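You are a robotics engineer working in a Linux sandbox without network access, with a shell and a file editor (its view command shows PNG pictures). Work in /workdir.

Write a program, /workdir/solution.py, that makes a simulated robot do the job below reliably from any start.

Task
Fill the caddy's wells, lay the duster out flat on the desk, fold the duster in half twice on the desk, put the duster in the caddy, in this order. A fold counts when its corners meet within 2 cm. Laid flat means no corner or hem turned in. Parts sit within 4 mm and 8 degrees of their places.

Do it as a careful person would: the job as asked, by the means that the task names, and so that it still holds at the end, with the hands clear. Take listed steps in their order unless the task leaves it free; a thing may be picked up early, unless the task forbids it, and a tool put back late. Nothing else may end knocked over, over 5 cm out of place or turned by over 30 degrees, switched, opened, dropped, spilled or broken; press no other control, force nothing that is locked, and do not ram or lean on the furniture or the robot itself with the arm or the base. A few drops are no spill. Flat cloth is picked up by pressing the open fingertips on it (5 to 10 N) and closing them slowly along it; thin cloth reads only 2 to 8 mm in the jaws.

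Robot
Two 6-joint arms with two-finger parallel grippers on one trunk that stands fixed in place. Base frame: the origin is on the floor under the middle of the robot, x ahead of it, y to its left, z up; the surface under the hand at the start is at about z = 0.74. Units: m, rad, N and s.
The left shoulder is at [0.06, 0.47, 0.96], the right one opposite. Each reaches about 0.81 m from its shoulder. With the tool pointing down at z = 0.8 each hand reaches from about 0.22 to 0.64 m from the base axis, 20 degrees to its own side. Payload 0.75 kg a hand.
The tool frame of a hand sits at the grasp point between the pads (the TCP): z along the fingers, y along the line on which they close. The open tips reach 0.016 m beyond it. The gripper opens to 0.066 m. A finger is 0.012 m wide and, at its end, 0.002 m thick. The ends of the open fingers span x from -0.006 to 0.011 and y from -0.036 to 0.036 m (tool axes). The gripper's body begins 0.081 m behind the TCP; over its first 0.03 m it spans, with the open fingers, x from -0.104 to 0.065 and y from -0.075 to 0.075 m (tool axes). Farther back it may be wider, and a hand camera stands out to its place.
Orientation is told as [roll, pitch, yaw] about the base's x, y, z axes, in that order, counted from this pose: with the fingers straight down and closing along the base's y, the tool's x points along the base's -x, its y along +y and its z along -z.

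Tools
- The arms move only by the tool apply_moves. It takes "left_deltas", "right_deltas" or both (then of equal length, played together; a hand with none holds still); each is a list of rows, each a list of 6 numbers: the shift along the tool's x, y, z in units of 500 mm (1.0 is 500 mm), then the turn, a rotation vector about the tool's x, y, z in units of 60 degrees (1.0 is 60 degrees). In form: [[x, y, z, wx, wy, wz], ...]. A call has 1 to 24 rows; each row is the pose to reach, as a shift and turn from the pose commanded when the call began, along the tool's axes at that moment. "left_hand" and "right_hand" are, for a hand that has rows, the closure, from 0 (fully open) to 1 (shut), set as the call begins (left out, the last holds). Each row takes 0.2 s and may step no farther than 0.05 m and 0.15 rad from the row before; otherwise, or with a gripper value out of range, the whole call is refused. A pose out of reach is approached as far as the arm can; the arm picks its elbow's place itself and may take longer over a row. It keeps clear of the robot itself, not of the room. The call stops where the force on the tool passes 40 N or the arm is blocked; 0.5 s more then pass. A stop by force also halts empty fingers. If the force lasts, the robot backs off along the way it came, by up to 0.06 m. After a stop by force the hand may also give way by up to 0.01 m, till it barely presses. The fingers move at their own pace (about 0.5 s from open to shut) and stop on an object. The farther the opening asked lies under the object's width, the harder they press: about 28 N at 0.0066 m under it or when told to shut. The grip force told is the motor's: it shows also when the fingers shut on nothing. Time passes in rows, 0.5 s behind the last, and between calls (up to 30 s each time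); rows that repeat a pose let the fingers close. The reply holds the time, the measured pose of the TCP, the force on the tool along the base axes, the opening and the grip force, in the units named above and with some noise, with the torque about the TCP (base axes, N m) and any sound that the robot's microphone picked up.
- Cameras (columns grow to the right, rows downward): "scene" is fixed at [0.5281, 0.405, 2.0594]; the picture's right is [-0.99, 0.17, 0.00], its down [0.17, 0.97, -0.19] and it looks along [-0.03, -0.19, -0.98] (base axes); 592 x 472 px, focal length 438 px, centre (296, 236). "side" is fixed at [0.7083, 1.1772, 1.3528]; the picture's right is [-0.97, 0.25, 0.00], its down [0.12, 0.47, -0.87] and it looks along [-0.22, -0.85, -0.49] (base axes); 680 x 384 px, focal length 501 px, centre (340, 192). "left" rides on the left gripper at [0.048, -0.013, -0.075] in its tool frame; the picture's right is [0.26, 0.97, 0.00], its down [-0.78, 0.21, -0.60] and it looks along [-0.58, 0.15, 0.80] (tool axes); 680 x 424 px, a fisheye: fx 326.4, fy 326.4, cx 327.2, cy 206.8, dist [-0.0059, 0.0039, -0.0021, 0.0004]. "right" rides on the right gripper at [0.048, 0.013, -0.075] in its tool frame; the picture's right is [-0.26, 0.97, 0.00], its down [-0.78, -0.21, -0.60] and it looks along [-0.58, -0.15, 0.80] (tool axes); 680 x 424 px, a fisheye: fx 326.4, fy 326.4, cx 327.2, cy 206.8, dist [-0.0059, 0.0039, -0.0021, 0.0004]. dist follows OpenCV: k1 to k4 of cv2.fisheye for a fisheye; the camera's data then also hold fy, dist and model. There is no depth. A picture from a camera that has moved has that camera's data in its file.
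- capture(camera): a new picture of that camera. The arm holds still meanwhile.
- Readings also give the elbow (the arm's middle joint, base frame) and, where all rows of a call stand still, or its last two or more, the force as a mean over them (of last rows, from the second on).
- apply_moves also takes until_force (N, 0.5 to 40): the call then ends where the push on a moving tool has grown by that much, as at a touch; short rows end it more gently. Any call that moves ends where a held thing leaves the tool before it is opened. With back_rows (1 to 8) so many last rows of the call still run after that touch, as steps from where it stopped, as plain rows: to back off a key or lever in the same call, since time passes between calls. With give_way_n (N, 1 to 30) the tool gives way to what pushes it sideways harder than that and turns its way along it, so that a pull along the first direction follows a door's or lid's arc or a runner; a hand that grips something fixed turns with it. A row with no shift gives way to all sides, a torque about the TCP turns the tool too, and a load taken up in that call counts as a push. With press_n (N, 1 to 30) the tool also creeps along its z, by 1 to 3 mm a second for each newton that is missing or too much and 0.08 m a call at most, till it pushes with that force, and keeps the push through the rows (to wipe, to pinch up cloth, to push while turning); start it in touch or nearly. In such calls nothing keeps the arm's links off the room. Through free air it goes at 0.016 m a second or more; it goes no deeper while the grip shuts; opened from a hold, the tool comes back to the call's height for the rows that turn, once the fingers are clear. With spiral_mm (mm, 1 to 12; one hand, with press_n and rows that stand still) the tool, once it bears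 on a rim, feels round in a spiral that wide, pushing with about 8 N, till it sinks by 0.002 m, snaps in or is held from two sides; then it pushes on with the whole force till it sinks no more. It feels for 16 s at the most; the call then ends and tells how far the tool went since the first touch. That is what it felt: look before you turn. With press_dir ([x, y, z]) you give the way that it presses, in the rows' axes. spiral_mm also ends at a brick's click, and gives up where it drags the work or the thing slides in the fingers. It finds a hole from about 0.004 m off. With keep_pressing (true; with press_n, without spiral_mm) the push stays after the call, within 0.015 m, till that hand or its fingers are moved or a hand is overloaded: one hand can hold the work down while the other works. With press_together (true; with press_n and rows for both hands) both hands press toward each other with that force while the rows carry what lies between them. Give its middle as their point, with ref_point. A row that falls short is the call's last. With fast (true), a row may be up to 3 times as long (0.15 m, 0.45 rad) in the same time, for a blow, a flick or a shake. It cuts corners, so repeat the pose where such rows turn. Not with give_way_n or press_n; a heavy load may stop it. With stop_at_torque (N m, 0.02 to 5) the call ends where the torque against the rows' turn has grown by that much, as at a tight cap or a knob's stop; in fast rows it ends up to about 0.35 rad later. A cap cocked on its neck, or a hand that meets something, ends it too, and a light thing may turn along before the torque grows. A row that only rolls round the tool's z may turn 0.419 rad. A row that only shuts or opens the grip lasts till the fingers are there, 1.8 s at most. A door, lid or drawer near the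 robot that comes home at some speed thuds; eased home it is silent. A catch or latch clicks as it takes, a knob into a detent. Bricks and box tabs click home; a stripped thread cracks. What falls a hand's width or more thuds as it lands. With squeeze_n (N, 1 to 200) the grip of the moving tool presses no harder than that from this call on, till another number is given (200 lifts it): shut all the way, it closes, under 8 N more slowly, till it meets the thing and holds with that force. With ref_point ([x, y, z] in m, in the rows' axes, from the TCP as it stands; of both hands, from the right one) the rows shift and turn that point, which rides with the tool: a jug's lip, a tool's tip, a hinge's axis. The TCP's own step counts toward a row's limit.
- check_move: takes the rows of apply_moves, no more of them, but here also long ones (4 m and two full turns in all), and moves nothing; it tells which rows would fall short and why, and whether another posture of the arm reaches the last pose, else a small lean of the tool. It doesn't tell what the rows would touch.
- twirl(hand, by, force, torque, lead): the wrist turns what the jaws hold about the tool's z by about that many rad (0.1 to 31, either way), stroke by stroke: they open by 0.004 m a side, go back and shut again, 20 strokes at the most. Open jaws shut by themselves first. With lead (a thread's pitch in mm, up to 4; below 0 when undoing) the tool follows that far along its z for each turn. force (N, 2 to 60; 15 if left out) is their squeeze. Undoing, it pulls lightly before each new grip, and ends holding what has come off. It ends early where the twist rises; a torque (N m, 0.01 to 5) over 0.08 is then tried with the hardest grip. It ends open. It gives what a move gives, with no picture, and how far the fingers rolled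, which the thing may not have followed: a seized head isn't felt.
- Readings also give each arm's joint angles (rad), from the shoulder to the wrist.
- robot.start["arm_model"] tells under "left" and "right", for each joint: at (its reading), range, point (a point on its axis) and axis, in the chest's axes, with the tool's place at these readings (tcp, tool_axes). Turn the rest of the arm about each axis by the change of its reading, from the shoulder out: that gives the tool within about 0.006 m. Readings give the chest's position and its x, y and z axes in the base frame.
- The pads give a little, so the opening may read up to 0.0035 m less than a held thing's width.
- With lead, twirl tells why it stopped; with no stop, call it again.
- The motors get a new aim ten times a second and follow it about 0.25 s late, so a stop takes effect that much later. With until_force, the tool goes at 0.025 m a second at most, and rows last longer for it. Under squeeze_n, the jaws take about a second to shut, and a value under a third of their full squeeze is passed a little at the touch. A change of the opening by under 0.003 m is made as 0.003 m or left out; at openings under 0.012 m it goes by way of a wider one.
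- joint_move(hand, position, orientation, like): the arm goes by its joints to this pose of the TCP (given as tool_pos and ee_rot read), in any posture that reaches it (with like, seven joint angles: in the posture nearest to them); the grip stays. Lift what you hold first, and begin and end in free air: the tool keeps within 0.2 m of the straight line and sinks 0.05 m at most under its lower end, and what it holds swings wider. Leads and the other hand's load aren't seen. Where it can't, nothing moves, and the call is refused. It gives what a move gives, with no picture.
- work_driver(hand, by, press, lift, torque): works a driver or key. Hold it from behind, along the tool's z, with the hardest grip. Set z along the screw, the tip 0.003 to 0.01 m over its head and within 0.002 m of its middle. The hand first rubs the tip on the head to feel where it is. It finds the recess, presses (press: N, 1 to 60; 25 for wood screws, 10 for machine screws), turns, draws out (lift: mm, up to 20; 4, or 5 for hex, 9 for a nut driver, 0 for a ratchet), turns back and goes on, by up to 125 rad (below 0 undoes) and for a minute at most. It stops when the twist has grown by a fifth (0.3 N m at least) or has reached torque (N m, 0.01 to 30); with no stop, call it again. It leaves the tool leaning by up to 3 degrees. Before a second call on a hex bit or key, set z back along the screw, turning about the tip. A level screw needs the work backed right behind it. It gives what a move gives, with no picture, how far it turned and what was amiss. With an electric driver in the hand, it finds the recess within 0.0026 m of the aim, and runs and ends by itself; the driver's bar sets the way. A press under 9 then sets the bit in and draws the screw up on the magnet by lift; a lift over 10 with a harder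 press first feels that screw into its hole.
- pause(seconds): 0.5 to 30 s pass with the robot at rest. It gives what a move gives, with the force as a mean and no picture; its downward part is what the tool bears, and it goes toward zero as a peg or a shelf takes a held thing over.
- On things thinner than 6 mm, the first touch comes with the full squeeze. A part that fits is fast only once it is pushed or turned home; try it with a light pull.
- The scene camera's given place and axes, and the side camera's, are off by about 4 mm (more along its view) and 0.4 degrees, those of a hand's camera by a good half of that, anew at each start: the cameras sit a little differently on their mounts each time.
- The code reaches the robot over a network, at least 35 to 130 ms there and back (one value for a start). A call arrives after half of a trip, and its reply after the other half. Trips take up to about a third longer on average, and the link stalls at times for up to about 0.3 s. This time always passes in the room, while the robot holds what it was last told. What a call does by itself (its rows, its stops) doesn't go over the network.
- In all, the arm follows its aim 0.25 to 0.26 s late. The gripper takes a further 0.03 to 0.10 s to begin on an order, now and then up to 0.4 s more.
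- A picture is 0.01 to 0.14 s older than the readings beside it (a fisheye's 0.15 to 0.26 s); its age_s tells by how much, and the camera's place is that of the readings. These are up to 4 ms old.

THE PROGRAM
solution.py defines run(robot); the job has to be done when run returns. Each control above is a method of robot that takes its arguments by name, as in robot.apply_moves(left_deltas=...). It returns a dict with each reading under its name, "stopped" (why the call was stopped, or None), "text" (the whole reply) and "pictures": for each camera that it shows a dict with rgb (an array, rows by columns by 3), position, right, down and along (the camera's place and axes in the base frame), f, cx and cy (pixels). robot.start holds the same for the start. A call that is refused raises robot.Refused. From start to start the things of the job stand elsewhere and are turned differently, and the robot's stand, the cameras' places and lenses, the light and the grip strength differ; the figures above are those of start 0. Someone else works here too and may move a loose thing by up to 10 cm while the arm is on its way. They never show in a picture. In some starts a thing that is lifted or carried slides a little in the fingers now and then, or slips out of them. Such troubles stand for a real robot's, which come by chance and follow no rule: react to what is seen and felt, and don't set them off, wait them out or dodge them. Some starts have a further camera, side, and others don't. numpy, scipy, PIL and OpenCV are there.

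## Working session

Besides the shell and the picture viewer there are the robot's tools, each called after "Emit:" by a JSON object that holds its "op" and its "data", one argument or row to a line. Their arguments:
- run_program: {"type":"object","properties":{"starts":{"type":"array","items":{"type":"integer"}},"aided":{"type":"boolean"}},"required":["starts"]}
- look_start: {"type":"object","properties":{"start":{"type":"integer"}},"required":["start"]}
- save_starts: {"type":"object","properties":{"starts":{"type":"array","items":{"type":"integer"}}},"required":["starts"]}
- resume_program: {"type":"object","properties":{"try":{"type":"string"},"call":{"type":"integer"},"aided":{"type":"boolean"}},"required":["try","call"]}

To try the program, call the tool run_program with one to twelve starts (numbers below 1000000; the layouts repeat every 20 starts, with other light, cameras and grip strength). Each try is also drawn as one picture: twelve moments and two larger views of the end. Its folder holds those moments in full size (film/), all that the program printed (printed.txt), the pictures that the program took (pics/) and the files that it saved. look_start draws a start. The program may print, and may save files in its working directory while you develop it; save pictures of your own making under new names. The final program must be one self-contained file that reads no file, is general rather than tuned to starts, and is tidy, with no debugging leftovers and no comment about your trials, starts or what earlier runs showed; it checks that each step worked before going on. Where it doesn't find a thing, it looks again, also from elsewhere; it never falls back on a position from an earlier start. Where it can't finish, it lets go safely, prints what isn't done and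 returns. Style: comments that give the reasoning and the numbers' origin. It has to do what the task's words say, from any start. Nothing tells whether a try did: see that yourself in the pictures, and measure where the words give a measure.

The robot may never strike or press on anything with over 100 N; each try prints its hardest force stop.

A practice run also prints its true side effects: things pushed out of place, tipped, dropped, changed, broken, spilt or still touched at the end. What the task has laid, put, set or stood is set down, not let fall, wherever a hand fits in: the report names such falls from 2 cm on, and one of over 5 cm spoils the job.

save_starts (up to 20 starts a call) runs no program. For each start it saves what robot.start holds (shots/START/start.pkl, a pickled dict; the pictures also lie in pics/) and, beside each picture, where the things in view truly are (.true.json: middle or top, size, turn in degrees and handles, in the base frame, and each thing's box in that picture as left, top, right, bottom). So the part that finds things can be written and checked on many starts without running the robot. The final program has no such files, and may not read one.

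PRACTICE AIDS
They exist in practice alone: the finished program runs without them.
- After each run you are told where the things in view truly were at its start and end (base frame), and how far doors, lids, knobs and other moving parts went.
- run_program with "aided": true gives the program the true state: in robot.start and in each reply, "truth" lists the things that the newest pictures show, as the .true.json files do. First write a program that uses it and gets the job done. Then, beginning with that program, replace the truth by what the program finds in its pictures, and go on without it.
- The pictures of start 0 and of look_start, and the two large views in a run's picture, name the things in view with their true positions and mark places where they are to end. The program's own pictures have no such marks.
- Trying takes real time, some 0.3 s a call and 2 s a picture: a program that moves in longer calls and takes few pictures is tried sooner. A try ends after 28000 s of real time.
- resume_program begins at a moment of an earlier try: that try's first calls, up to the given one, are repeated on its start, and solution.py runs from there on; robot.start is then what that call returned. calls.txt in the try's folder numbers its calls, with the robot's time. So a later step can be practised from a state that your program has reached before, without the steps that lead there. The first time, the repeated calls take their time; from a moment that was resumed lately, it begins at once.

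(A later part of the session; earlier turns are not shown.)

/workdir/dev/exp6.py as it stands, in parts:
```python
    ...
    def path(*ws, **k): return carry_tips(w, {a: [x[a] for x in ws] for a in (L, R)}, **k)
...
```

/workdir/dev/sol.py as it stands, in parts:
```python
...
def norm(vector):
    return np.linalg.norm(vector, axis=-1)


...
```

View /workdir/runs/049_start423/film.png

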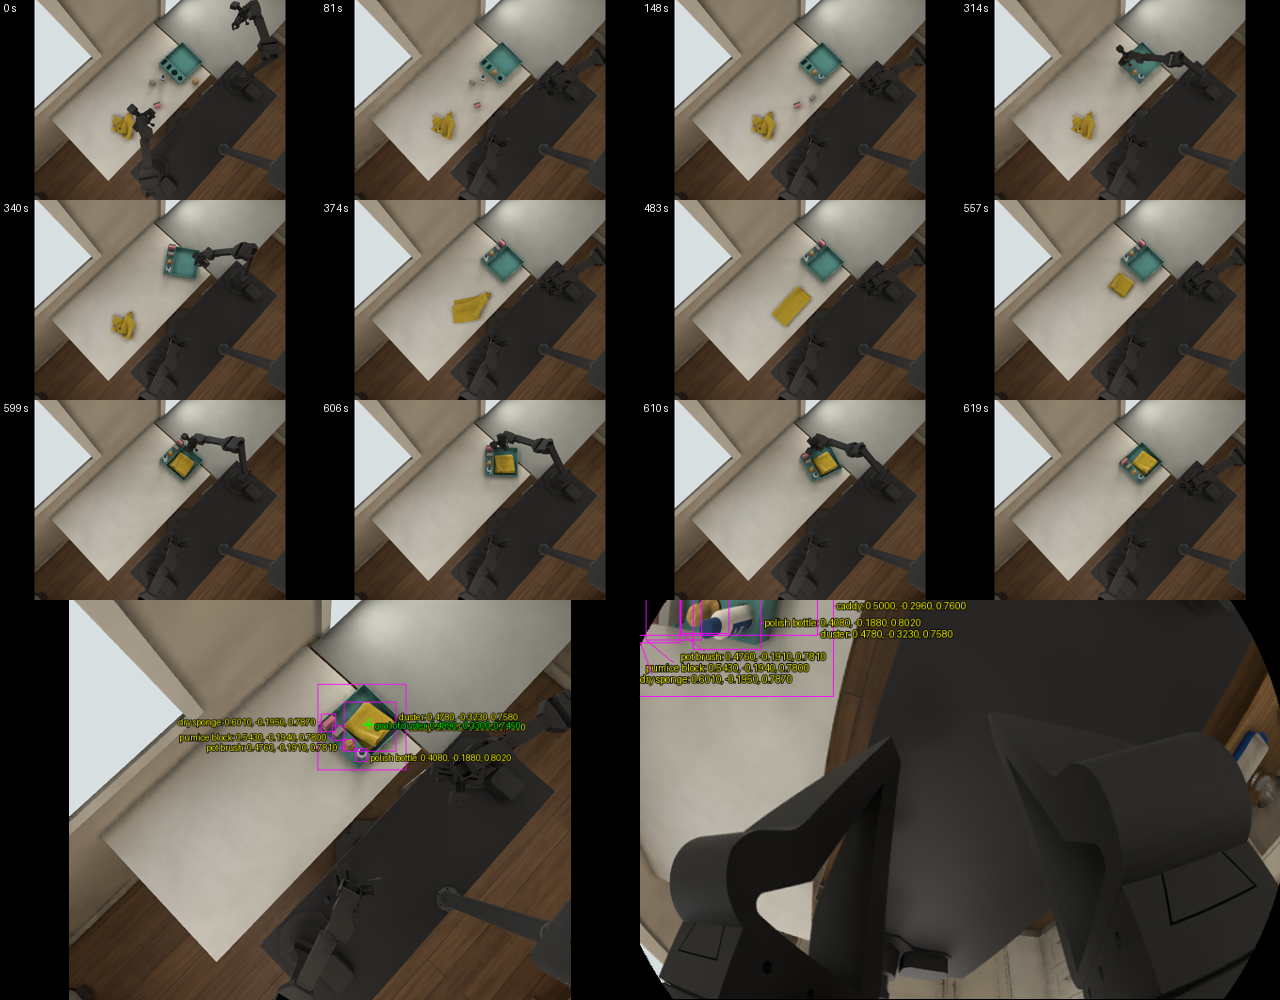

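Emit:
{"op": "run_program", "data": {
  "starts": [432,433,434,435,436,437,438,439],
  "aided": false
}}

```text
start 432: the program ran to its end; ended at 1175 s after 844 calls; force stops 1, the hardest at 40 N; side effects: none; picture: runs/050_start432/film.png
truly, at the start (base frame, m): caddy middle [0.704, -0.207, 0.76], turned -154.0 degrees; polish bottle middle [0.303, -0.29, 0.797], turned -107.0 degrees; pot brush middle [0.466, -0.448, 0.776], turned 98.0 degrees; pumice block middle [0.367, -0.2, 0.775], turned -166.0 degrees; dry sponge middle [0.431, 0.031, 0.782], turned 63.0 degrees; duster middle [0.408, 0.23, 0.764], its own corners [[0.529, 0.264, 0.753], [0.445, 0.318, 0.743], [0.32, 0.174, 0.744], [0.491, 0.125, 0.743]], 27% lying open; desk top [0.599, 0.09, 0.74], turned 90.0 degrees; caddy top [0.689, -0.176, 0.745], turned -154.0 degrees
truly, at the end (base frame, m): caddy middle [0.705, -0.211, 0.76], turned -153.0 degrees; polish bottle middle [0.837, -0.262, 0.802], turned -75.0 degrees; pot brush middle [0.776, -0.291, 0.781], turned 164.0 degrees; pumice block middle [0.716, -0.32, 0.78], turned -153.0 degrees; dry sponge middle [0.663, -0.349, 0.787], turned 27.0 degrees; duster middle [0.678, -0.187, 0.758], its own corners [[0.646, -0.284, 0.753], [0.654, -0.283, 0.748], [0.654, -0.289, 0.765], [0.646, -0.295, 0.756]], 27% lying open; desk top [0.599, 0.09, 0.74], turned 90.0 degrees; caddy top [0.69, -0.181, 0.745], turned -153.0 degrees

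start 433: the program ran to its end; ended at 764 s after 588 calls; force stops 0; side effects: none; picture: runs/050_start433/film.png
truly, at the start (base frame, m): caddy middle [0.642, -0.245, 0.76], turned 12.0 degrees; polish bottle middle [0.396, -0.481, 0.797], turned 110.0 degrees; pot brush middle [0.287, -0.413, 0.776], turned -148.0 degrees; pumice block middle [0.355, -0.186, 0.775], turned -134.0 degrees; dry sponge middle [0.283, 0.002, 0.782], turned -93.0 degrees; duster middle [0.394, 0.257, 0.761], its own corners [[0.526, 0.252, 0.763], [0.452, 0.338, 0.743], [0.341, 0.218, 0.743], [0.43, 0.127, 0.747]], 28% lying open; desk top [0.549, 0.04, 0.74], turned 90.0 degrees; caddy top [0.65, -0.279, 0.745], turned 12.0 degrees
truly, at the end (base frame, m): caddy middle [0.641, -0.245, 0.76], turned 14.0 degrees; polish bottle middle [0.523, -0.167, 0.802], turned 91.0 degrees; pot brush middle [0.589, -0.15, 0.781], turned 170.0 degrees; pumice block middle [0.656, -0.135, 0.78], turned -166.0 degrees; dry sponge middle [0.712, -0.12, 0.787], turned -166.0 degrees; duster middle [0.657, -0.277, 0.759], its own corners [[0.725, -0.191, 0.762], [0.707, -0.187, 0.772], [0.716, -0.186, 0.748], [0.723, -0.196, 0.756]], 26% lying open; desk top [0.549, 0.04, 0.74], turned 90.0 degrees; caddy top [0.649, -0.278, 0.745], turned 14.0 degrees

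start 434: the program ran to its end; ended at 580 s after 485 calls; force stops 0; side effects: none; picture: runs/050_start434/film.png
truly, at the start (base frame, m): caddy middle [0.583, -0.068, 0.76], turned -129.0 degrees; polish bottle middle [0.316, -0.163, 0.797], turned -113.0 degrees; pot brush middle [0.443, -0.306, 0.776], turned -15.0 degrees; pumice block middle [0.295, -0.257, 0.775], turned 180.0 degrees; dry sponge middle [0.323, 0.055, 0.782], turned -166.0 degrees; duster middle [0.455, 0.308, 0.762], its own corners [[0.57, 0.35, 0.763], [0.491, 0.399, 0.743], [0.388, 0.233, 0.744], [0.54, 0.206, 0.743]], 29% lying open; desk top [0.599, 0.14, 0.74], turned 90.0 degrees; caddy top [0.557, -0.047, 0.745], turned -129.0 degrees
truly, at the end (base frame, m): caddy middle [0.587, -0.074, 0.76], turned -129.0 degrees; polish bottle middle [0.727, -0.065, 0.802], turned -142.0 degrees; pot brush middle [0.684, -0.119, 0.781], turned 56.0 degrees; pumice block middle [0.642, -0.169, 0.78], turned -129.0 degrees; dry sponge middle [0.605, -0.215, 0.787], turned -129.0 degrees; duster middle [0.553, -0.072, 0.758], its own corners [[0.569, -0.173, 0.748], [0.555, -0.175, 0.754], [0.561, -0.183, 0.759], [0.572, -0.176, 0.775]], 27% lying open; desk top [0.599, 0.14, 0.74], turned 90.0 degrees; caddy top [0.56, -0.052, 0.745], turned -129.0 degrees

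start 435: the program ran to its end; ended at 806 s after 617 calls; force stops 0; side effects: none; picture: runs/050_start435/film.png
truly, at the start (base frame, m): caddy middle [0.571, -0.321, 0.76], turned 1.0 degrees; polish bottle middle [0.288, -0.06, 0.797], turned 57.0 degrees; pot brush middle [0.345, -0.2, 0.776], turned 46.0 degrees; pumice block middle [0.352, -0.412, 0.775], turned 18.0 degrees; dry sponge middle [0.559, 0.001, 0.782], turned 141.0 degrees; duster middle [0.452, 0.218, 0.762], its own corners [[0.579, 0.204, 0.76], [0.52, 0.274, 0.744], [0.384, 0.181, 0.744], [0.477, 0.087, 0.743]], 28% lying open; desk top [0.599, 0.09, 0.74], turned 90.0 degrees; caddy top [0.572, -0.355, 0.745], turned 1.0 degrees
truly, at the end (base frame, m): caddy middle [0.575, -0.324, 0.76], turned 0.0 degrees; polish bottle middle [0.48, -0.22, 0.802], turned 92.0 degrees; pot brush middle [0.548, -0.221, 0.781], turned -3.0 degrees; pumice block middle [0.615, -0.221, 0.78], turned -1.0 degrees; dry sponge middle [0.674, -0.219, 0.787], turned 1.0 degrees; duster middle [0.593, -0.363, 0.758], its own corners [[0.675, -0.29, 0.763], [0.672, -0.288, 0.753], [0.664, -0.287, 0.748], [0.667, -0.293, 0.767]], 26% lying open; desk top [0.599, 0.09, 0.74], turned 90.0 degrees; caddy top [0.575, -0.358, 0.745], turned 0.0 degrees

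start 436: the program ran to its end; ended at 1292 s after 892 calls; force stops 0; side effects: none; picture: runs/050_start436/film.png
truly, at the start (base frame, m): caddy middle [0.606, -0.1, 0.76], turned 2.0 degrees; polish bottle middle [0.337, 0.009, 0.797], turned -161.0 degrees; pot brush middle [0.396, -0.306, 0.776], turned -147.0 degrees; pumice block middle [0.411, -0.194, 0.775], turned -75.0 degrees; dry sponge middle [0.423, 0.116, 0.782], turned -151.0 degrees; duster middle [0.433, 0.428, 0.762], its own corners [[0.56, 0.425, 0.761], [0.499, 0.495, 0.743], [0.349, 0.395, 0.744], [0.458, 0.291, 0.743]], 28% lying open; desk top [0.549, 0.24, 0.74], turned 90.0 degrees; caddy top [0.607, -0.134, 0.745], turned 2.0 degrees
truly, at the end (base frame, m): caddy middle [0.604, -0.103, 0.76], turned 1.0 degrees; polish bottle middle [0.506, -0.003, 0.802], turned 84.0 degrees; pot brush middle [0.575, 0.0, 0.781], turned 145.0 degrees; pumice block middle [0.641, 0.002, 0.78], turned -180.0 degrees; dry sponge middle [0.702, 0.002, 0.787], turned -179.0 degrees; duster middle [0.621, -0.137, 0.758], its own corners [[0.702, -0.072, 0.754], [0.697, -0.065, 0.748], [0.691, -0.062, 0.766], [0.705, -0.062, 0.759]], 26% lying open; desk top [0.549, 0.24, 0.74], turned 90.0 degrees; caddy top [0.605, -0.137, 0.745], turned 1.0 degrees

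start 437: the program ran to its end; ended at 860 s after 679 calls; force stops 0; side effects: none; picture: runs/050_start437/film.png
truly, at the start (base frame, m): caddy middle [0.672, -0.3, 0.76], turned -30.0 degrees; polish bottle middle [0.451, -0.355, 0.797], turned 84.0 degrees; pot brush middle [0.386, -0.222, 0.776], turned 171.0 degrees; pumice block middle [0.361, -0.353, 0.775], turned 14.0 degrees; dry sponge middle [0.325, -0.127, 0.782], turned -92.0 degrees; duster middle [0.38, 0.298, 0.762], its own corners [[0.5, 0.239, 0.757], [0.471, 0.332, 0.743], [0.297, 0.296, 0.744], [0.324, 0.173, 0.757]], 28% lying open; desk top [0.549, 0.04, 0.74], turned 90.0 degrees; caddy top [0.655, -0.329, 0.745], turned -30.0 degrees
truly, at the end (base frame, m): caddy middle [0.669, -0.296, 0.76], turned -27.0 degrees; polish bottle middle [0.63, -0.16, 0.802], turned -17.0 degrees; pot brush middle [0.692, -0.19, 0.781], turned 76.0 degrees; pumice block middle [0.751, -0.22, 0.78], turned -26.0 degrees; dry sponge middle [0.803, -0.247, 0.787], turned 153.0 degrees; duster middle [0.661, -0.329, 0.759], its own corners [[0.766, -0.313, 0.762], [0.758, -0.302, 0.77], [0.769, -0.309, 0.748], [0.762, -0.312, 0.756]], 25% lying open; desk top [0.549, 0.04, 0.74], turned 90.0 degrees; caddy top [0.654, -0.326, 0.745], turned -27.0 degrees

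start 438: the program ran to its end; ended at 1189 s after 888 calls; force stops 0; side effects: none; picture: runs/050_start438/film.png
truly, at the start (base frame, m): caddy middle [0.591, 0.066, 0.76], turned 112.0 degrees; polish bottle middle [0.284, -0.067, 0.797], turned 121.0 degrees; pot brush middle [0.307, -0.238, 0.776], turned -111.0 degrees; pumice block middle [0.354, 0.134, 0.775], turned 35.0 degrees; dry sponge middle [0.296, 0.003, 0.782], turned -100.0 degrees; duster middle [0.468, 0.536, 0.766], its own corners [[0.588, 0.486, 0.757], [0.543, 0.588, 0.743], [0.38, 0.527, 0.743], [0.45, 0.396, 0.759]], 26% lying open; desk top [0.599, 0.29, 0.74], turned 90.0 degrees; caddy top [0.623, 0.079, 0.745], turned 112.0 degrees
truly, at the end (base frame, m): caddy middle [0.584, 0.054, 0.76], turned 113.0 degrees; polish bottle middle [0.525, -0.074, 0.802], turned 174.0 degrees; pot brush middle [0.499, -0.012, 0.781], turned -94.0 degrees; pumice block middle [0.473, 0.049, 0.78], turned -67.0 degrees; dry sponge middle [0.45, 0.105, 0.787], turned -67.0 degrees; duster middle [0.606, 0.076, 0.758], its own corners [[0.511, 0.105, 0.768], [0.505, 0.113, 0.748], [0.508, 0.119, 0.754], [0.505, 0.117, 0.762]], 26% lying open; desk top [0.599, 0.29, 0.74], turned 90.0 degrees; caddy top [0.615, 0.067, 0.745], turned 113.0 degrees

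start 439: the program ran to its end; ended at 534 s after 417 calls; force stops 0; side effects: none; picture: runs/050_start439/film.png
truly, at the start (base frame, m): caddy middle [0.616, -0.162, 0.76], turned 74.0 degrees; polish bottle middle [0.39, -0.23, 0.797], turned 67.0 degrees; pot brush middle [0.333, -0.325, 0.776], turned 139.0 degrees; pumice block middle [0.393, -0.128, 0.775], turned -153.0 degrees; dry sponge middle [0.371, 0.053, 0.782], turned -152.0 degrees; duster middle [0.403, 0.393, 0.763], its own corners [[0.518, 0.438, 0.761], [0.44, 0.477, 0.744], [0.332, 0.328, 0.744], [0.486, 0.291, 0.743]], 27% lying open; desk top [0.599, 0.19, 0.74], turned 90.0 degrees; caddy top [0.649, -0.172, 0.745], turned 74.0 degrees
truly, at the end (base frame, m): caddy middle [0.616, -0.167, 0.76], turned 74.0 degrees; polish bottle middle [0.491, -0.23, 0.802], turned 80.0 degrees; pot brush middle [0.51, -0.164, 0.781], turned 136.0 degrees; pumice block middle [0.529, -0.099, 0.78], turned 73.0 degrees; dry sponge middle [0.546, -0.044, 0.787], turned 74.0 degrees; duster middle [0.65, -0.159, 0.758], its own corners [[0.612, -0.061, 0.754], [0.602, -0.062, 0.748], [0.601, -0.065, 0.769], [0.617, -0.061, 0.768]], 27% lying open; desk top [0.599, 0.19, 0.74], turned 90.0 degrees; caddy top [0.649, -0.177, 0.745], turned 74.0 degrees
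```

```bash
cd /workdir; for d in runs/050*; do echo "== $d  calls: $(wc -l < $d/calls.txt)"; cat $d/printed.txt | head; done
cat > /tmp/m.py <<'E'
import numpy as np, itertools
R={
432:dict(c=(.705,-.211,-153),it=[(.837,-.262,-75),(.776,-.291,164),(.716,-.32,-153),(.663,-.349,27)],k=[[0.646,-0.284,0.753],[0.654,-0.283,0.748],[0.654,-0.289,0.765],[0.646,-0.295,0.756]]),
433:dict(c=(.641,-.245,14),it=[(.523,-.167,91),(.589,-.15,170),(.656,-.135,-166),(.712,-.12,-166)],k=[[0.725,-0.191,0.762],[0.707,-0.187,0.772],[0.716,-0.186,0.748],[0.723,-0.196,0.756]]),
434:dict(c=(.587,-.074,-129),it=[(.727,-.065,-142),(.684,-.119,56),(.642,-.169,-129),(.605,-.215,-129)],k=[[0.569,-0.173,0.748],[0.555,-0.175,0.754],[0.561,-0.183,0.759],[0.572,-0.176,0.775]]),
435:dict(c=(.575,-.324,0),it=[(.48,-.22,92),(.548,-.221,-3),(.615,-.221,-1),(.674,-.219,1)],k=[[0.675,-0.29,0.763],[0.672,-0.288,0.753],[0.664,-0.287,0.748],[0.667,-0.293,0.767]]),
436:dict(c=(.604,-.103,1),it=[(.506,-.003,84),(.575,0,145),(.641,.002,-180),(.702,.002,-179)],k=[[0.702,-0.072,0.754],[0.697,-0.065,0.748],[0.691,-0.062,0.766],[0.705,-0.062,0.759]]),
437:dict(c=(.669,-.296,-27),it=[(.63,-.16,-17),(.692,-.19,76),(.751,-.22,-26),(.803,-.247,153)],k=[[0.766,-0.313,0.762],[0.758,-0.302,0.77],[0.769,-0.309,0.748],[0.762,-0.312,0.756]]),
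438:dict(c=(.584,.054,113),it=[(.525,-.074,174),(.499,-.012,-94),(.473,.049,-67),(.45,.105,-67)],k=[[0.511,0.105,0.768],[0.505,0.113,0.748],[0.508,0.119,0.754],[0.505,0.117,0.762]]),
439:dict(c=(.616,-.167,74),it=[(.491,-.23,80),(.51,-.164,136),(.529,-.099,73),(.546,-.044,74)],k=[[0.612,-0.061,0.754],[0.602,-0.062,0.748],[0.601,-0.065,0.769],[0.617,-0.061,0.768]]),
}
for s,r in R.items():
    k=np.array(r['k']); 
    xy=max(np.linalg.norm((a-b)[:2]) for a,b in itertools.combinations(k,2))
    xyz=max(np.linalg.norm(a-b) for a,b in itertools.combinations(k,2))
    x,y,t=r['c']; a=np.radians(t); M=np.array([[np.cos(a),np.sin(a)],[-np.sin(a),np.cos(a)]])
    print(s,'xy %.1f xyz %.1f'%(xy*1e3,xyz*1e3),[tuple(np.round(M@(np.array(i[:2])-[x,y])*1e3).astype(int).tolist())+(((i[2]-t+90)%180)-90,) for i in r['it']])
E
python3 /tmp/m.py; grep -n -i "stop\|force" runs/050_start432/calls.txt | head
```

```text
== runs/050_start432  calls: 844
== runs/050_start433  calls: 588
== runs/050_start434  calls: 485
== runs/050_start435  calls: 617
== runs/050_start436  calls: 892
== runs/050_start437  calls: 679
== runs/050_start438  calls: 888
== runs/050_start439  calls: 417
432 xy 14.4 xyz 18.0 [(-94, 105, 78), (-27, 104, -43), (40, 102, 0), (100, 104, 0)]
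433 xy 18.4 xyz 25.7 [(-96, 104, 77), (-27, 105, -24), (41, 103, 0), (99, 104, 0)]
434 xy 17.0 xyz 27.3 [(-95, 103, -13), (-26, 104, 5), (39, 103, 0), (98, 103, 0)]
435 xy 11.4 xyz 20.1 [(-95, 104, -88), (-27, 103, -3), (40, 103, -1), (99, 105, 1)]
436 xy 14.9 xyz 19.2 [(-96, 102, 83), (-27, 103, -36), (39, 104, -1), (100, 103, 0)]
437 xy 13.6 xyz 25.6 [(-96, 103, 10), (-28, 105, -77), (39, 105, 1), (97, 104, 0)]
438 xy 14.3 xyz 22.4 [(-95, 104, 61), (-28, 104, -27), (39, 104, 0), (99, 103, 0)]
439 xy 16.5 xyz 25.0 [(-95, 103, 6), (-26, 103, 62), (41, 102, -1), (99, 101, 0)]
```

View /workdir/runs/050_start432/film.png

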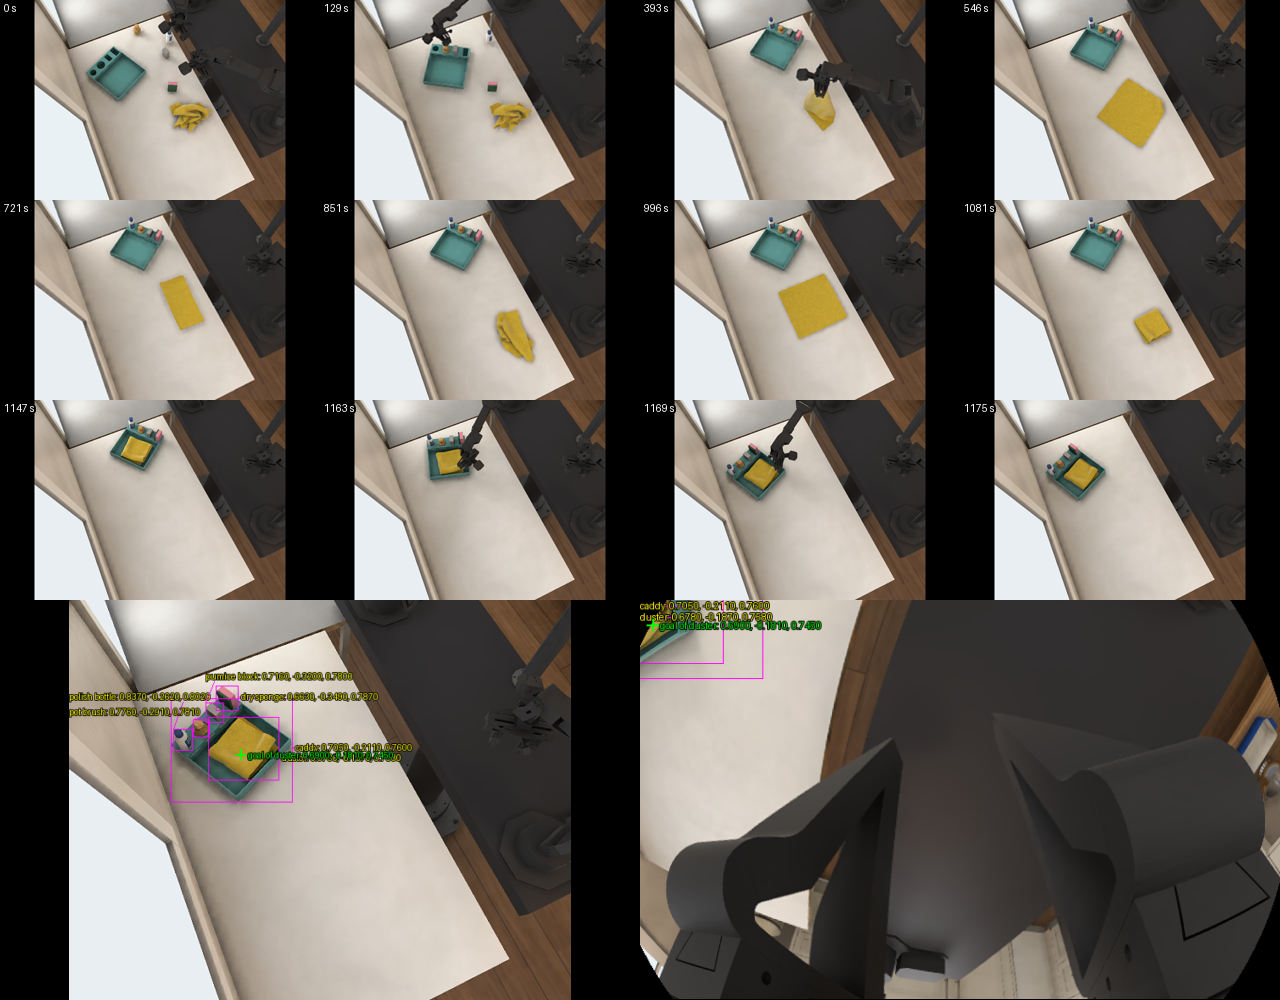

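```bash
cd /workdir; head -12 runs/050_start432/calls.txt; ls runs/050_start432/pics | head -12; awk '{ $1="";$2="";$3=""; print}' runs/050_start432/calls.txt | sort | uniq -c | sort -rn | head; ls runs/050_start432/film; cat runs/050_start432/pics/$(ls runs/050_start432/pics | grep json | head -1)
```

```text
1 2.1 s joint_move
2 4.2 s joint_move
3 4.3 s capture
4 4.3 s capture
5 6.7 s joint_move
6 7.6 s apply_moves
7 7.7 s capture
8 9.0 s joint_move
9 9.9 s apply_moves
10 10.0 s capture
11 11.8 s joint_move
12 12.8 s apply_moves
000_left.json
000_left.png
000_right.json
000_right.png
000_scene.json
000_scene.png
000_side.json
000_side.png
003_scene.json
003_scene.png
004_scene.json
004_scene.png
    528    apply_moves
    188    capture
    128    joint_move
00_0s.png
01_129s.png
02_393s.png
03_546s.png
04_721s.png
05_851s.png
06_996s.png
07_1081s.png
08_1147s.png
09_1163s.png
10_1169s.png
11_1175s.png
{"position": [0.2907, 0.0935, 1.0901], "right": [-0.2564, 0.9664, 0.0165], "down": [0.7804, 0.1969, 0.5935], "along": [0.5703, 0.1651, -0.8047], "f": 326.4, "cx": 327.2, "cy": 206.8, "fy": 326.4, "dist": [-0.0059, 0.0039, -0.0021, 0.0004], "model": "fisheye", "age_s": 0.198}
```

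```bash
cd /workdir; grep -n "^def \|^class \|^    def " solution.py | awk -F'[:(]' '{printf "%s:%s; ", $1,$2}'; echo; sed -n '/^def run/,$p' solution.py
```

```text
23:class Trouble; 27:def turn; 31:def turn_vector; 35:def about_z; 40:def about_y; 45:def pose; 51:def nudge; 56:def on_desk; 61:def inverse; 65:def carry; 69:def shifted; 73:def tool_axes; 78:def wrap; 82:def heading; 86:def toward; 90:def norm; 94:def unit; 98:def gap; 104:def between; 109:def line; 126:class Arm; 129:    def __init__; 139:    def note; 148:    def links; 157:    def forward; 160:    def solve; 176:    def reaches; 188:    def over; 195:    def arc; 203:    def correction; 208:    def pose; 211:    def lag; 221:    def commands; 241:    def learn; 251:class Body; 254:    def __init__; 263:    def note; 270:    def swing; 286:    def follow; 296:    def press; 302:    def play; 336:    def go; 342:    def settle; 351:    def sink; 357:    def grip; 364:def sample; 373:def disc; 377:def blobs; 384:class Shot; 388:    def __init__; 412:    def hide; 421:    def desk_colour; 430:    def lens; 435:    def project; 446:    def rays; 455:    def on_plane; 460:    def crossings; 482:    def shows; 486:class Plan; 489:    def __init__; 494:    def view; 498:    def place; 501:    def pixel; 506:def straight_edge; 513:def joined; 517:def carried; 521:def rectangle; 525:def rim; 536:def box_outline; 554:def lattice; 571:def hand_points; 576:class Solid; 579:    def __init__; 582:    def distance; 590:def clearance; 623:def desk_margin; 628:class Survey; 637:    def __init__; 655:    def caddy; 659:    def desk; 662:    def reset; 668:    def loosen; 673:    def camera; 680:    def hand; 684:    def mount; 688:    def shoot; 695:    def sightings; 724:    def misfit; 730:    def fit; 766:    def find_desk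; 778:    def find_caddy; 803:def left_of; 807:def cloth_map; 821:def border_of; 832:def left_turns; 841:class Tip; 844:    def __init__; 857:class Outline; 860:    def __init__; 876:    def bulge; 882:    def quadrangle; 901:    def drawn; 905:def shift_seen; 921:def hem_shares; 935:class PileView; 938:    def __init__; 943:    def pixels; 946:    def maps; 953:    def is_smooth; 960:    def corners; 993:def turned; 999:def block; 1003:def silhouette; 1017:def likeness; 1038:class Thing; 1041:    def __init__; 1052:    def outlines; 1055:    def open_outlines; 1067:    def filling; 1071:    def rests; 1080:    def spots; 1108:    def search; 1136:    def fit_resting; 1145:    def fit; 1178:def the_things; 1197:class Worker; 1198:    def __init__; 1207:    def well; 1211:    def others; 1218:    def obstacles; 1223:    def rise; 1234:    def travel; 1243:    def park; 1251:    def gaze; 1259:    def look; 1274:    def see_caddy; 1286:    def overview; 1301:    def find_caddy; 1309:    def calibrate; 1341:def spots_of; 1347:def room_at; 1354:def tray_lines; 1360:class Porter; 1364:    def flat_y; 1369:    def near_x; 1373:    def caddy_goal; 1403:    def holdable; 1407:    def hindrance; 1427:    def make_room; 1436:    def wall_grip; 1470:    def route; 1486:    def lies_on_caddy; 1490:    def lies_in_tray; 1497:    def stroke; 1521:    def drag_caddy; 1544:    def slide_caddy; 1560:def twisted; 1571:class Filler; 1572:    def examine; 1588:    def take_stock; 1603:    def hunt; 1613:    def grasps; 1637:    def strain; 1643:    def way_between; 1656:    def plan_move; 1676:    def plan_to_well; 1680:    def plan_to_desk; 1696:    def pick; 1719:    def see_held; 1735:    def bring; 1744:    def aim_held; 1750:    def insert; 1780:    def release; 1785:    def seated; 1793: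    def set_down; 1804:    def move_thing; 1821:    def filling_place; 1830:    def next_move; 1845:    def off_caddy; 1848:    def fill_wells; 1879:def hand_at; 1884:def key_of; 1890:class Pinch; 1893:    def __init__; 1902:    def at_edge; 1909:    def ridge; 1913:    def by; 1918:    def hand; 1922:    def view; 1927:    def in_reach; 1933:class Pincher; 1936:    def plan_pinch; 1956:    def plan_beside; 1963:    def plan_corner; 1973:    def look_closely; 1979:    def take; 2018:    def holding; 2022:    def cloth_ways; 2048:    def lead; 2060:    def let_go; 2067:    def give_up; 2090:def sides_of; 2094:class Spreader; 2095:    def __init__; 2104:    def see_duster; 2111:    def rectangle_seen; 2118:    def lies_flat; 2125:    def folded_corners; 2134:    def slide; 2162:    def hems; 2174:    def plan_lift; 2192:    def lift_and_lay; 2235:    def pull_corner; 2268:    def shake_out; 2274:    def spread_more; 2294:    def spread; 2326:def leaning; 2331:def marks_at; 2335:class Folder; 2342:    def slip_out; 2350:    def plan_first_fold; 2358:    def find_corner; 2366:    def fold_once; 2398:    def plan_second_fold; 2419:    def fold_again; 2435:    def by_spine; 2442:    def swivel; 2467:    def plan_stow; 2493:    def stow; 2504:    def see_folded; 2508:    def inspect; 2525:    def meet; 2534:    def pairs_meet; 2543:    def all_four_meet; 2550:    def second_fold; 2568:    def bring_to_tray; 2594:    def lies_stowed; 2601:    def do_duster; 2622:class Job; 2623:    def put_caddy_back; 2630:    def attempt; 2645:def run; 
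def run(robot):
    job = Job(robot)
    steps = [("finding the desk and the caddy", job.calibrate, 2), ("filling the wells", job.fill_wells, 3),
             ("spreading, folding and stowing the duster", job.do_duster, 10)]
    for k, (_, step, times) in enumerate(steps):
        if trouble := job.attempt(step, times):
            print(f"Not done: {'; '.join(name for name, *_ in steps[k:])} ({trouble}).")
            break
    if job.home is not None and (trouble := job.attempt(job.put_caddy_back, 3)):
        print(f"Not done: putting the caddy back ({trouble}).")
    job.attempt(lambda: job.park(job.left, job.right), 2)
```

```bash
cd /workdir; cat > dev/t_final.py <<'E'
import sys, glob, json, os, numpy as np, cv2
def top(png, z=0.745, res=0.002):
    c=json.load(open(png[:-4]+'.json')); im=cv2.imread(png)
    xs=np.arange(0.95,0.10,-res); ys=np.arange(0.95,-0.65,-res)
    X,Y=np.meshgrid(xs,ys,indexing='ij'); P=np.stack([X,Y,np.full_like(X,z)],-1)-c['position']
    d=P@c['along']; u=c['cx']+c['f']*(P@c['right'])/d; v=c['cy']+c['f']*(P@c['down'])/d
    return cv2.remap(im,u.astype('f4'),v.astype('f4'),cv2.INTER_CUBIC)
def blob(t):
    h=cv2.cvtColor(t,cv2.COLOR_BGR2HSV); m=((h[...,0]>17)&(h[...,0]<35)&(h[...,1]>140)&(h[...,2]>70)).astype('u1')
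    m=cv2.morphologyEx(m,cv2.MORPH_CLOSE,np.ones((5,5),'u1'))
    cs,_=cv2.findContours(m,cv2.RETR_EXTERNAL,cv2.CHAIN_APPROX_NONE)
    if not cs: return None
    c=max(cs,key=cv2.contourArea); r=cv2.minAreaRect(c)
    return cv2.contourArea(c)*4e-6, r
rows=[]
for d in sys.argv[2:]:
    seq=[]
    for p in sorted(glob.glob(d+'/pics/*_scene.png'),key=lambda p:int(os.path.basename(p).split('_')[0])):
        t=top(p); b=blob(t)
        if b is None: continue
        a,r=b; w,h=sorted(r[1]); fill=a/(w*h*4e-6+1e-9)
        kind='F' if w*2>270 and fill>.9 else 'H' if h*2>270 and 130<w*2<185 and fill>.85 else 'Q' if h*2<200 and w*2>125 and fill>.8 else '.'
        seq.append((kind,p,t,r,a,fill))
    s=''.join(k[0] for k in seq); print(d[-3:],s)
    f=s.rfind('F'); h=s.rfind('H'); q=s.find('Q',h)
    tiles=[]
    for i in (f,h,q,len(s)-1):
        k,p,t,r,a,fill=seq[i]; print('   ',os.path.basename(p),k,np.round(np.array(r[1])*2),round(fill,3))
        tile=cv2.getRectSubPix(t,(230,230),r[0]); cv2.putText(tile,d[-3:]+' '+os.path.basename(p)[:-10],(3,14),0,.45,(0,0,255),1); tiles.append(tile)
    rows.append(np.hstack(tiles))
if len(rows)%2: rows.append(np.zeros_like(rows[0]))
cv2.imwrite(sys.argv[1],np.vstack([np.hstack(rows[i:i+2]) for i in range(0,len(rows),2)]))
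E
python3 dev/t_final.py /tmp/final_a.png runs/049_start43[01] runs/050_start43*; python3 dev/t_final.py /tmp/final_b.png runs/049_start42*
```

```text
430 .........................FFFHHHQQQQQQ...........FFFFHHHQQ..FFFFHHHQQQQQQQQQQQQQQQ
    742_scene.png F [315. 314.] 0.975
    777_scene.png H [158. 322.] 0.953
    804_scene.png Q [160. 162.] 0.939
    872_scene.png Q [162. 159.] 0.899
431 ......................FFHHHQQQQQQQQ...FFFFHHHQQQQQQQ.......QQQ
    474_scene.png F [316. 310.] 0.979
    513_scene.png H [157. 321.] 0.96
    538_scene.png Q [157. 163.] 0.944
    611_scene.png Q [163. 164.] 0.93
432 .......................................FFFFF.....FFFHHHQQQ....FFFFHHHQQQQQQQ...QQQQQQQ
    746_scene.png F [314. 314.] 0.984
    781_scene.png H [154. 322.] 0.955
    807_scene.png Q [166. 161.] 0.937
    881_scene.png Q [169. 175.] 0.885
433 ...........................FFHHHQQ....FFFFHHHQQQQQQQQQQQQQQQQQ
    498_scene.png F [316. 315.] 0.967
    535_scene.png H [156. 325.] 0.954
    561_scene.png Q [157. 165.] 0.942
    630_scene.png Q [164. 164.] 0.921
434 ...................................FFFFFHHHQQQQQQQ.....QQQQQQQQQ
    374_scene.png F [310. 314.] 0.967
    411_scene.png H [156. 319.] 0.956
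    438_scene.png Q [160. 163.] 0.935
    520_scene.png Q [170. 164.] 0.91
435 ...........................FFFHHHQQQQQQ....FHHHQQQQQQQQQQQQQQQQQQ
    522_scene.png F [315. 311.] 0.964
    558_scene.png H [154. 323.] 0.944
    584_scene.png Q [156. 161.] 0.942
    655_scene.png Q [158. 166.] 0.928
436 .......................................FFF.FFFHHHQQ........FFFFFHHHQQ...FFFFHHHQQQQQQQQQQQQQQQQQ
    795_scene.png F [320. 316.] 0.975
    830_scene.png H [159. 329.] 0.94
    856_scene.png Q [164. 166.] 0.948
    926_scene.png Q [164. 160.] 0.917
437 .....................................FHHHQQQQQQ.....FFFHHHQQQQQQQQQQQQQQQQQQQQQQQQQ
    555_scene.png F [314. 312.] 0.977
    593_scene.png H [155. 320.] 0.965
    618_scene.png Q [161. 161.] 0.944
    714_scene.png Q [172. 157.] 0.901
438 ..........................FFFHHHQQ...FFHHHQQQQQQ...........FFFFHHHQQQQQQQQQQQQQQQQQQ....Q
    758_scene.png F [314. 313.] 0.969
    792_scene.png H [156. 320.] 0.956
    819_scene.png Q [159. 158.] 0.951
    924_scene.png Q [162. 158.] 0.927
439 .........................FFFHHHQQQQQQQQQQQQQ
    324_scene.png F [316. 317.] 0.963
    359_scene.png H [155. 327.] 0.967
    386_scene.png Q [160. 163.] 0.938
    449_scene.png Q [164. 164.] 0.924
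420 ........................FFFHHHQQQ....HHFFFFHHHQQQQQQQ.....QQ
    540_scene.png F [318. 314.] 0.976
    577_scene.png H [157. 323.] 0.956
    602_scene.png Q [161. 167.] 0.92
    669_scene.png Q [165. 166.] 0.911
421 .....................FFHHHQQQQQQ......QQ
    337_scene.png F [315. 316.] 0.964
    373_scene.png H [154. 323.] 0.944
    399_scene.png Q [165. 159.] 0.94
    461_scene.png Q [163. 166.] 0.886
422 ......................FFFHHHQQQQQQQQ................FFFHHHH........FFFHHHH...FFHHHQQQ....FHHHQQQQQQQQQQQQQQ
    1201_scene.png F [313. 313.] 0.969
    1237_scene.png H [156. 321.] 0.961
    1262_scene.png Q [156. 162.] 0.948
    1327_scene.png Q [164. 164.] 0.91
423 .........................FFHHHQQQQQQQQQQQQQQQQQ
    402_scene.png F [314. 315.] 0.966
    439_scene.png H [156. 321.] 0.957
    467_scene.png Q [164. 163.] 0.929
    537_scene.png Q [162. 174.] 0.882
424 ....................FFFHHHQQQQQQQQQQQQQQQ
    248_scene.png F [315. 314.] 0.97
    286_scene.png H [157. 324.] 0.948
    314_scene.png Q [159. 165.] 0.943
    382_scene.png Q [164. 161.] 0.913
425 ..................FFFFFHHHQQQQQ...FFFFHHH......FFFFFHHHQQQQQQ......Q
    685_scene.png F [314. 316.] 0.969
    721_scene.png H [158. 325.] 0.943
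    748_scene.png Q [160. 161.] 0.943
    808_scene.png Q [171. 160.] 0.904
426 ................FFFHHHH......FHHHQQQQQQQ...QQ
    442_scene.png F [313. 311.] 0.973
    478_scene.png H [318. 153.] 0.955
    505_scene.png Q [161. 161.] 0.937
    568_scene.png Q [173. 164.] 0.918
427 ...........................FFFHHHQQQQQQQ..HHFFFFHHHQQQQQQQQQQQQQQQQ
    504_scene.png F [317. 312.] 0.973
    540_scene.png H [156. 326.] 0.937
    567_scene.png Q [163. 167.] 0.944
    638_scene.png Q [164. 162.] 0.93
428 ..................................FFFFHHHQQQQQQQQQQQQQQQQQQQQQ
    374_scene.png F [316. 314.] 0.973
    410_scene.png H [157. 323.] 0.966
    436_scene.png Q [158. 163.] 0.949
    519_scene.png Q [165. 165.] 0.92
429 ..........................FFFFHHHH..FFFHHHQQQQQQQQQQQQQQ
    408_scene.png F [316. 314.] 0.964
    445_scene.png H [156. 326.] 0.948
    472_scene.png Q [159. 162.] 0.949
    540_scene.png Q [167. 163.] 0.927
```

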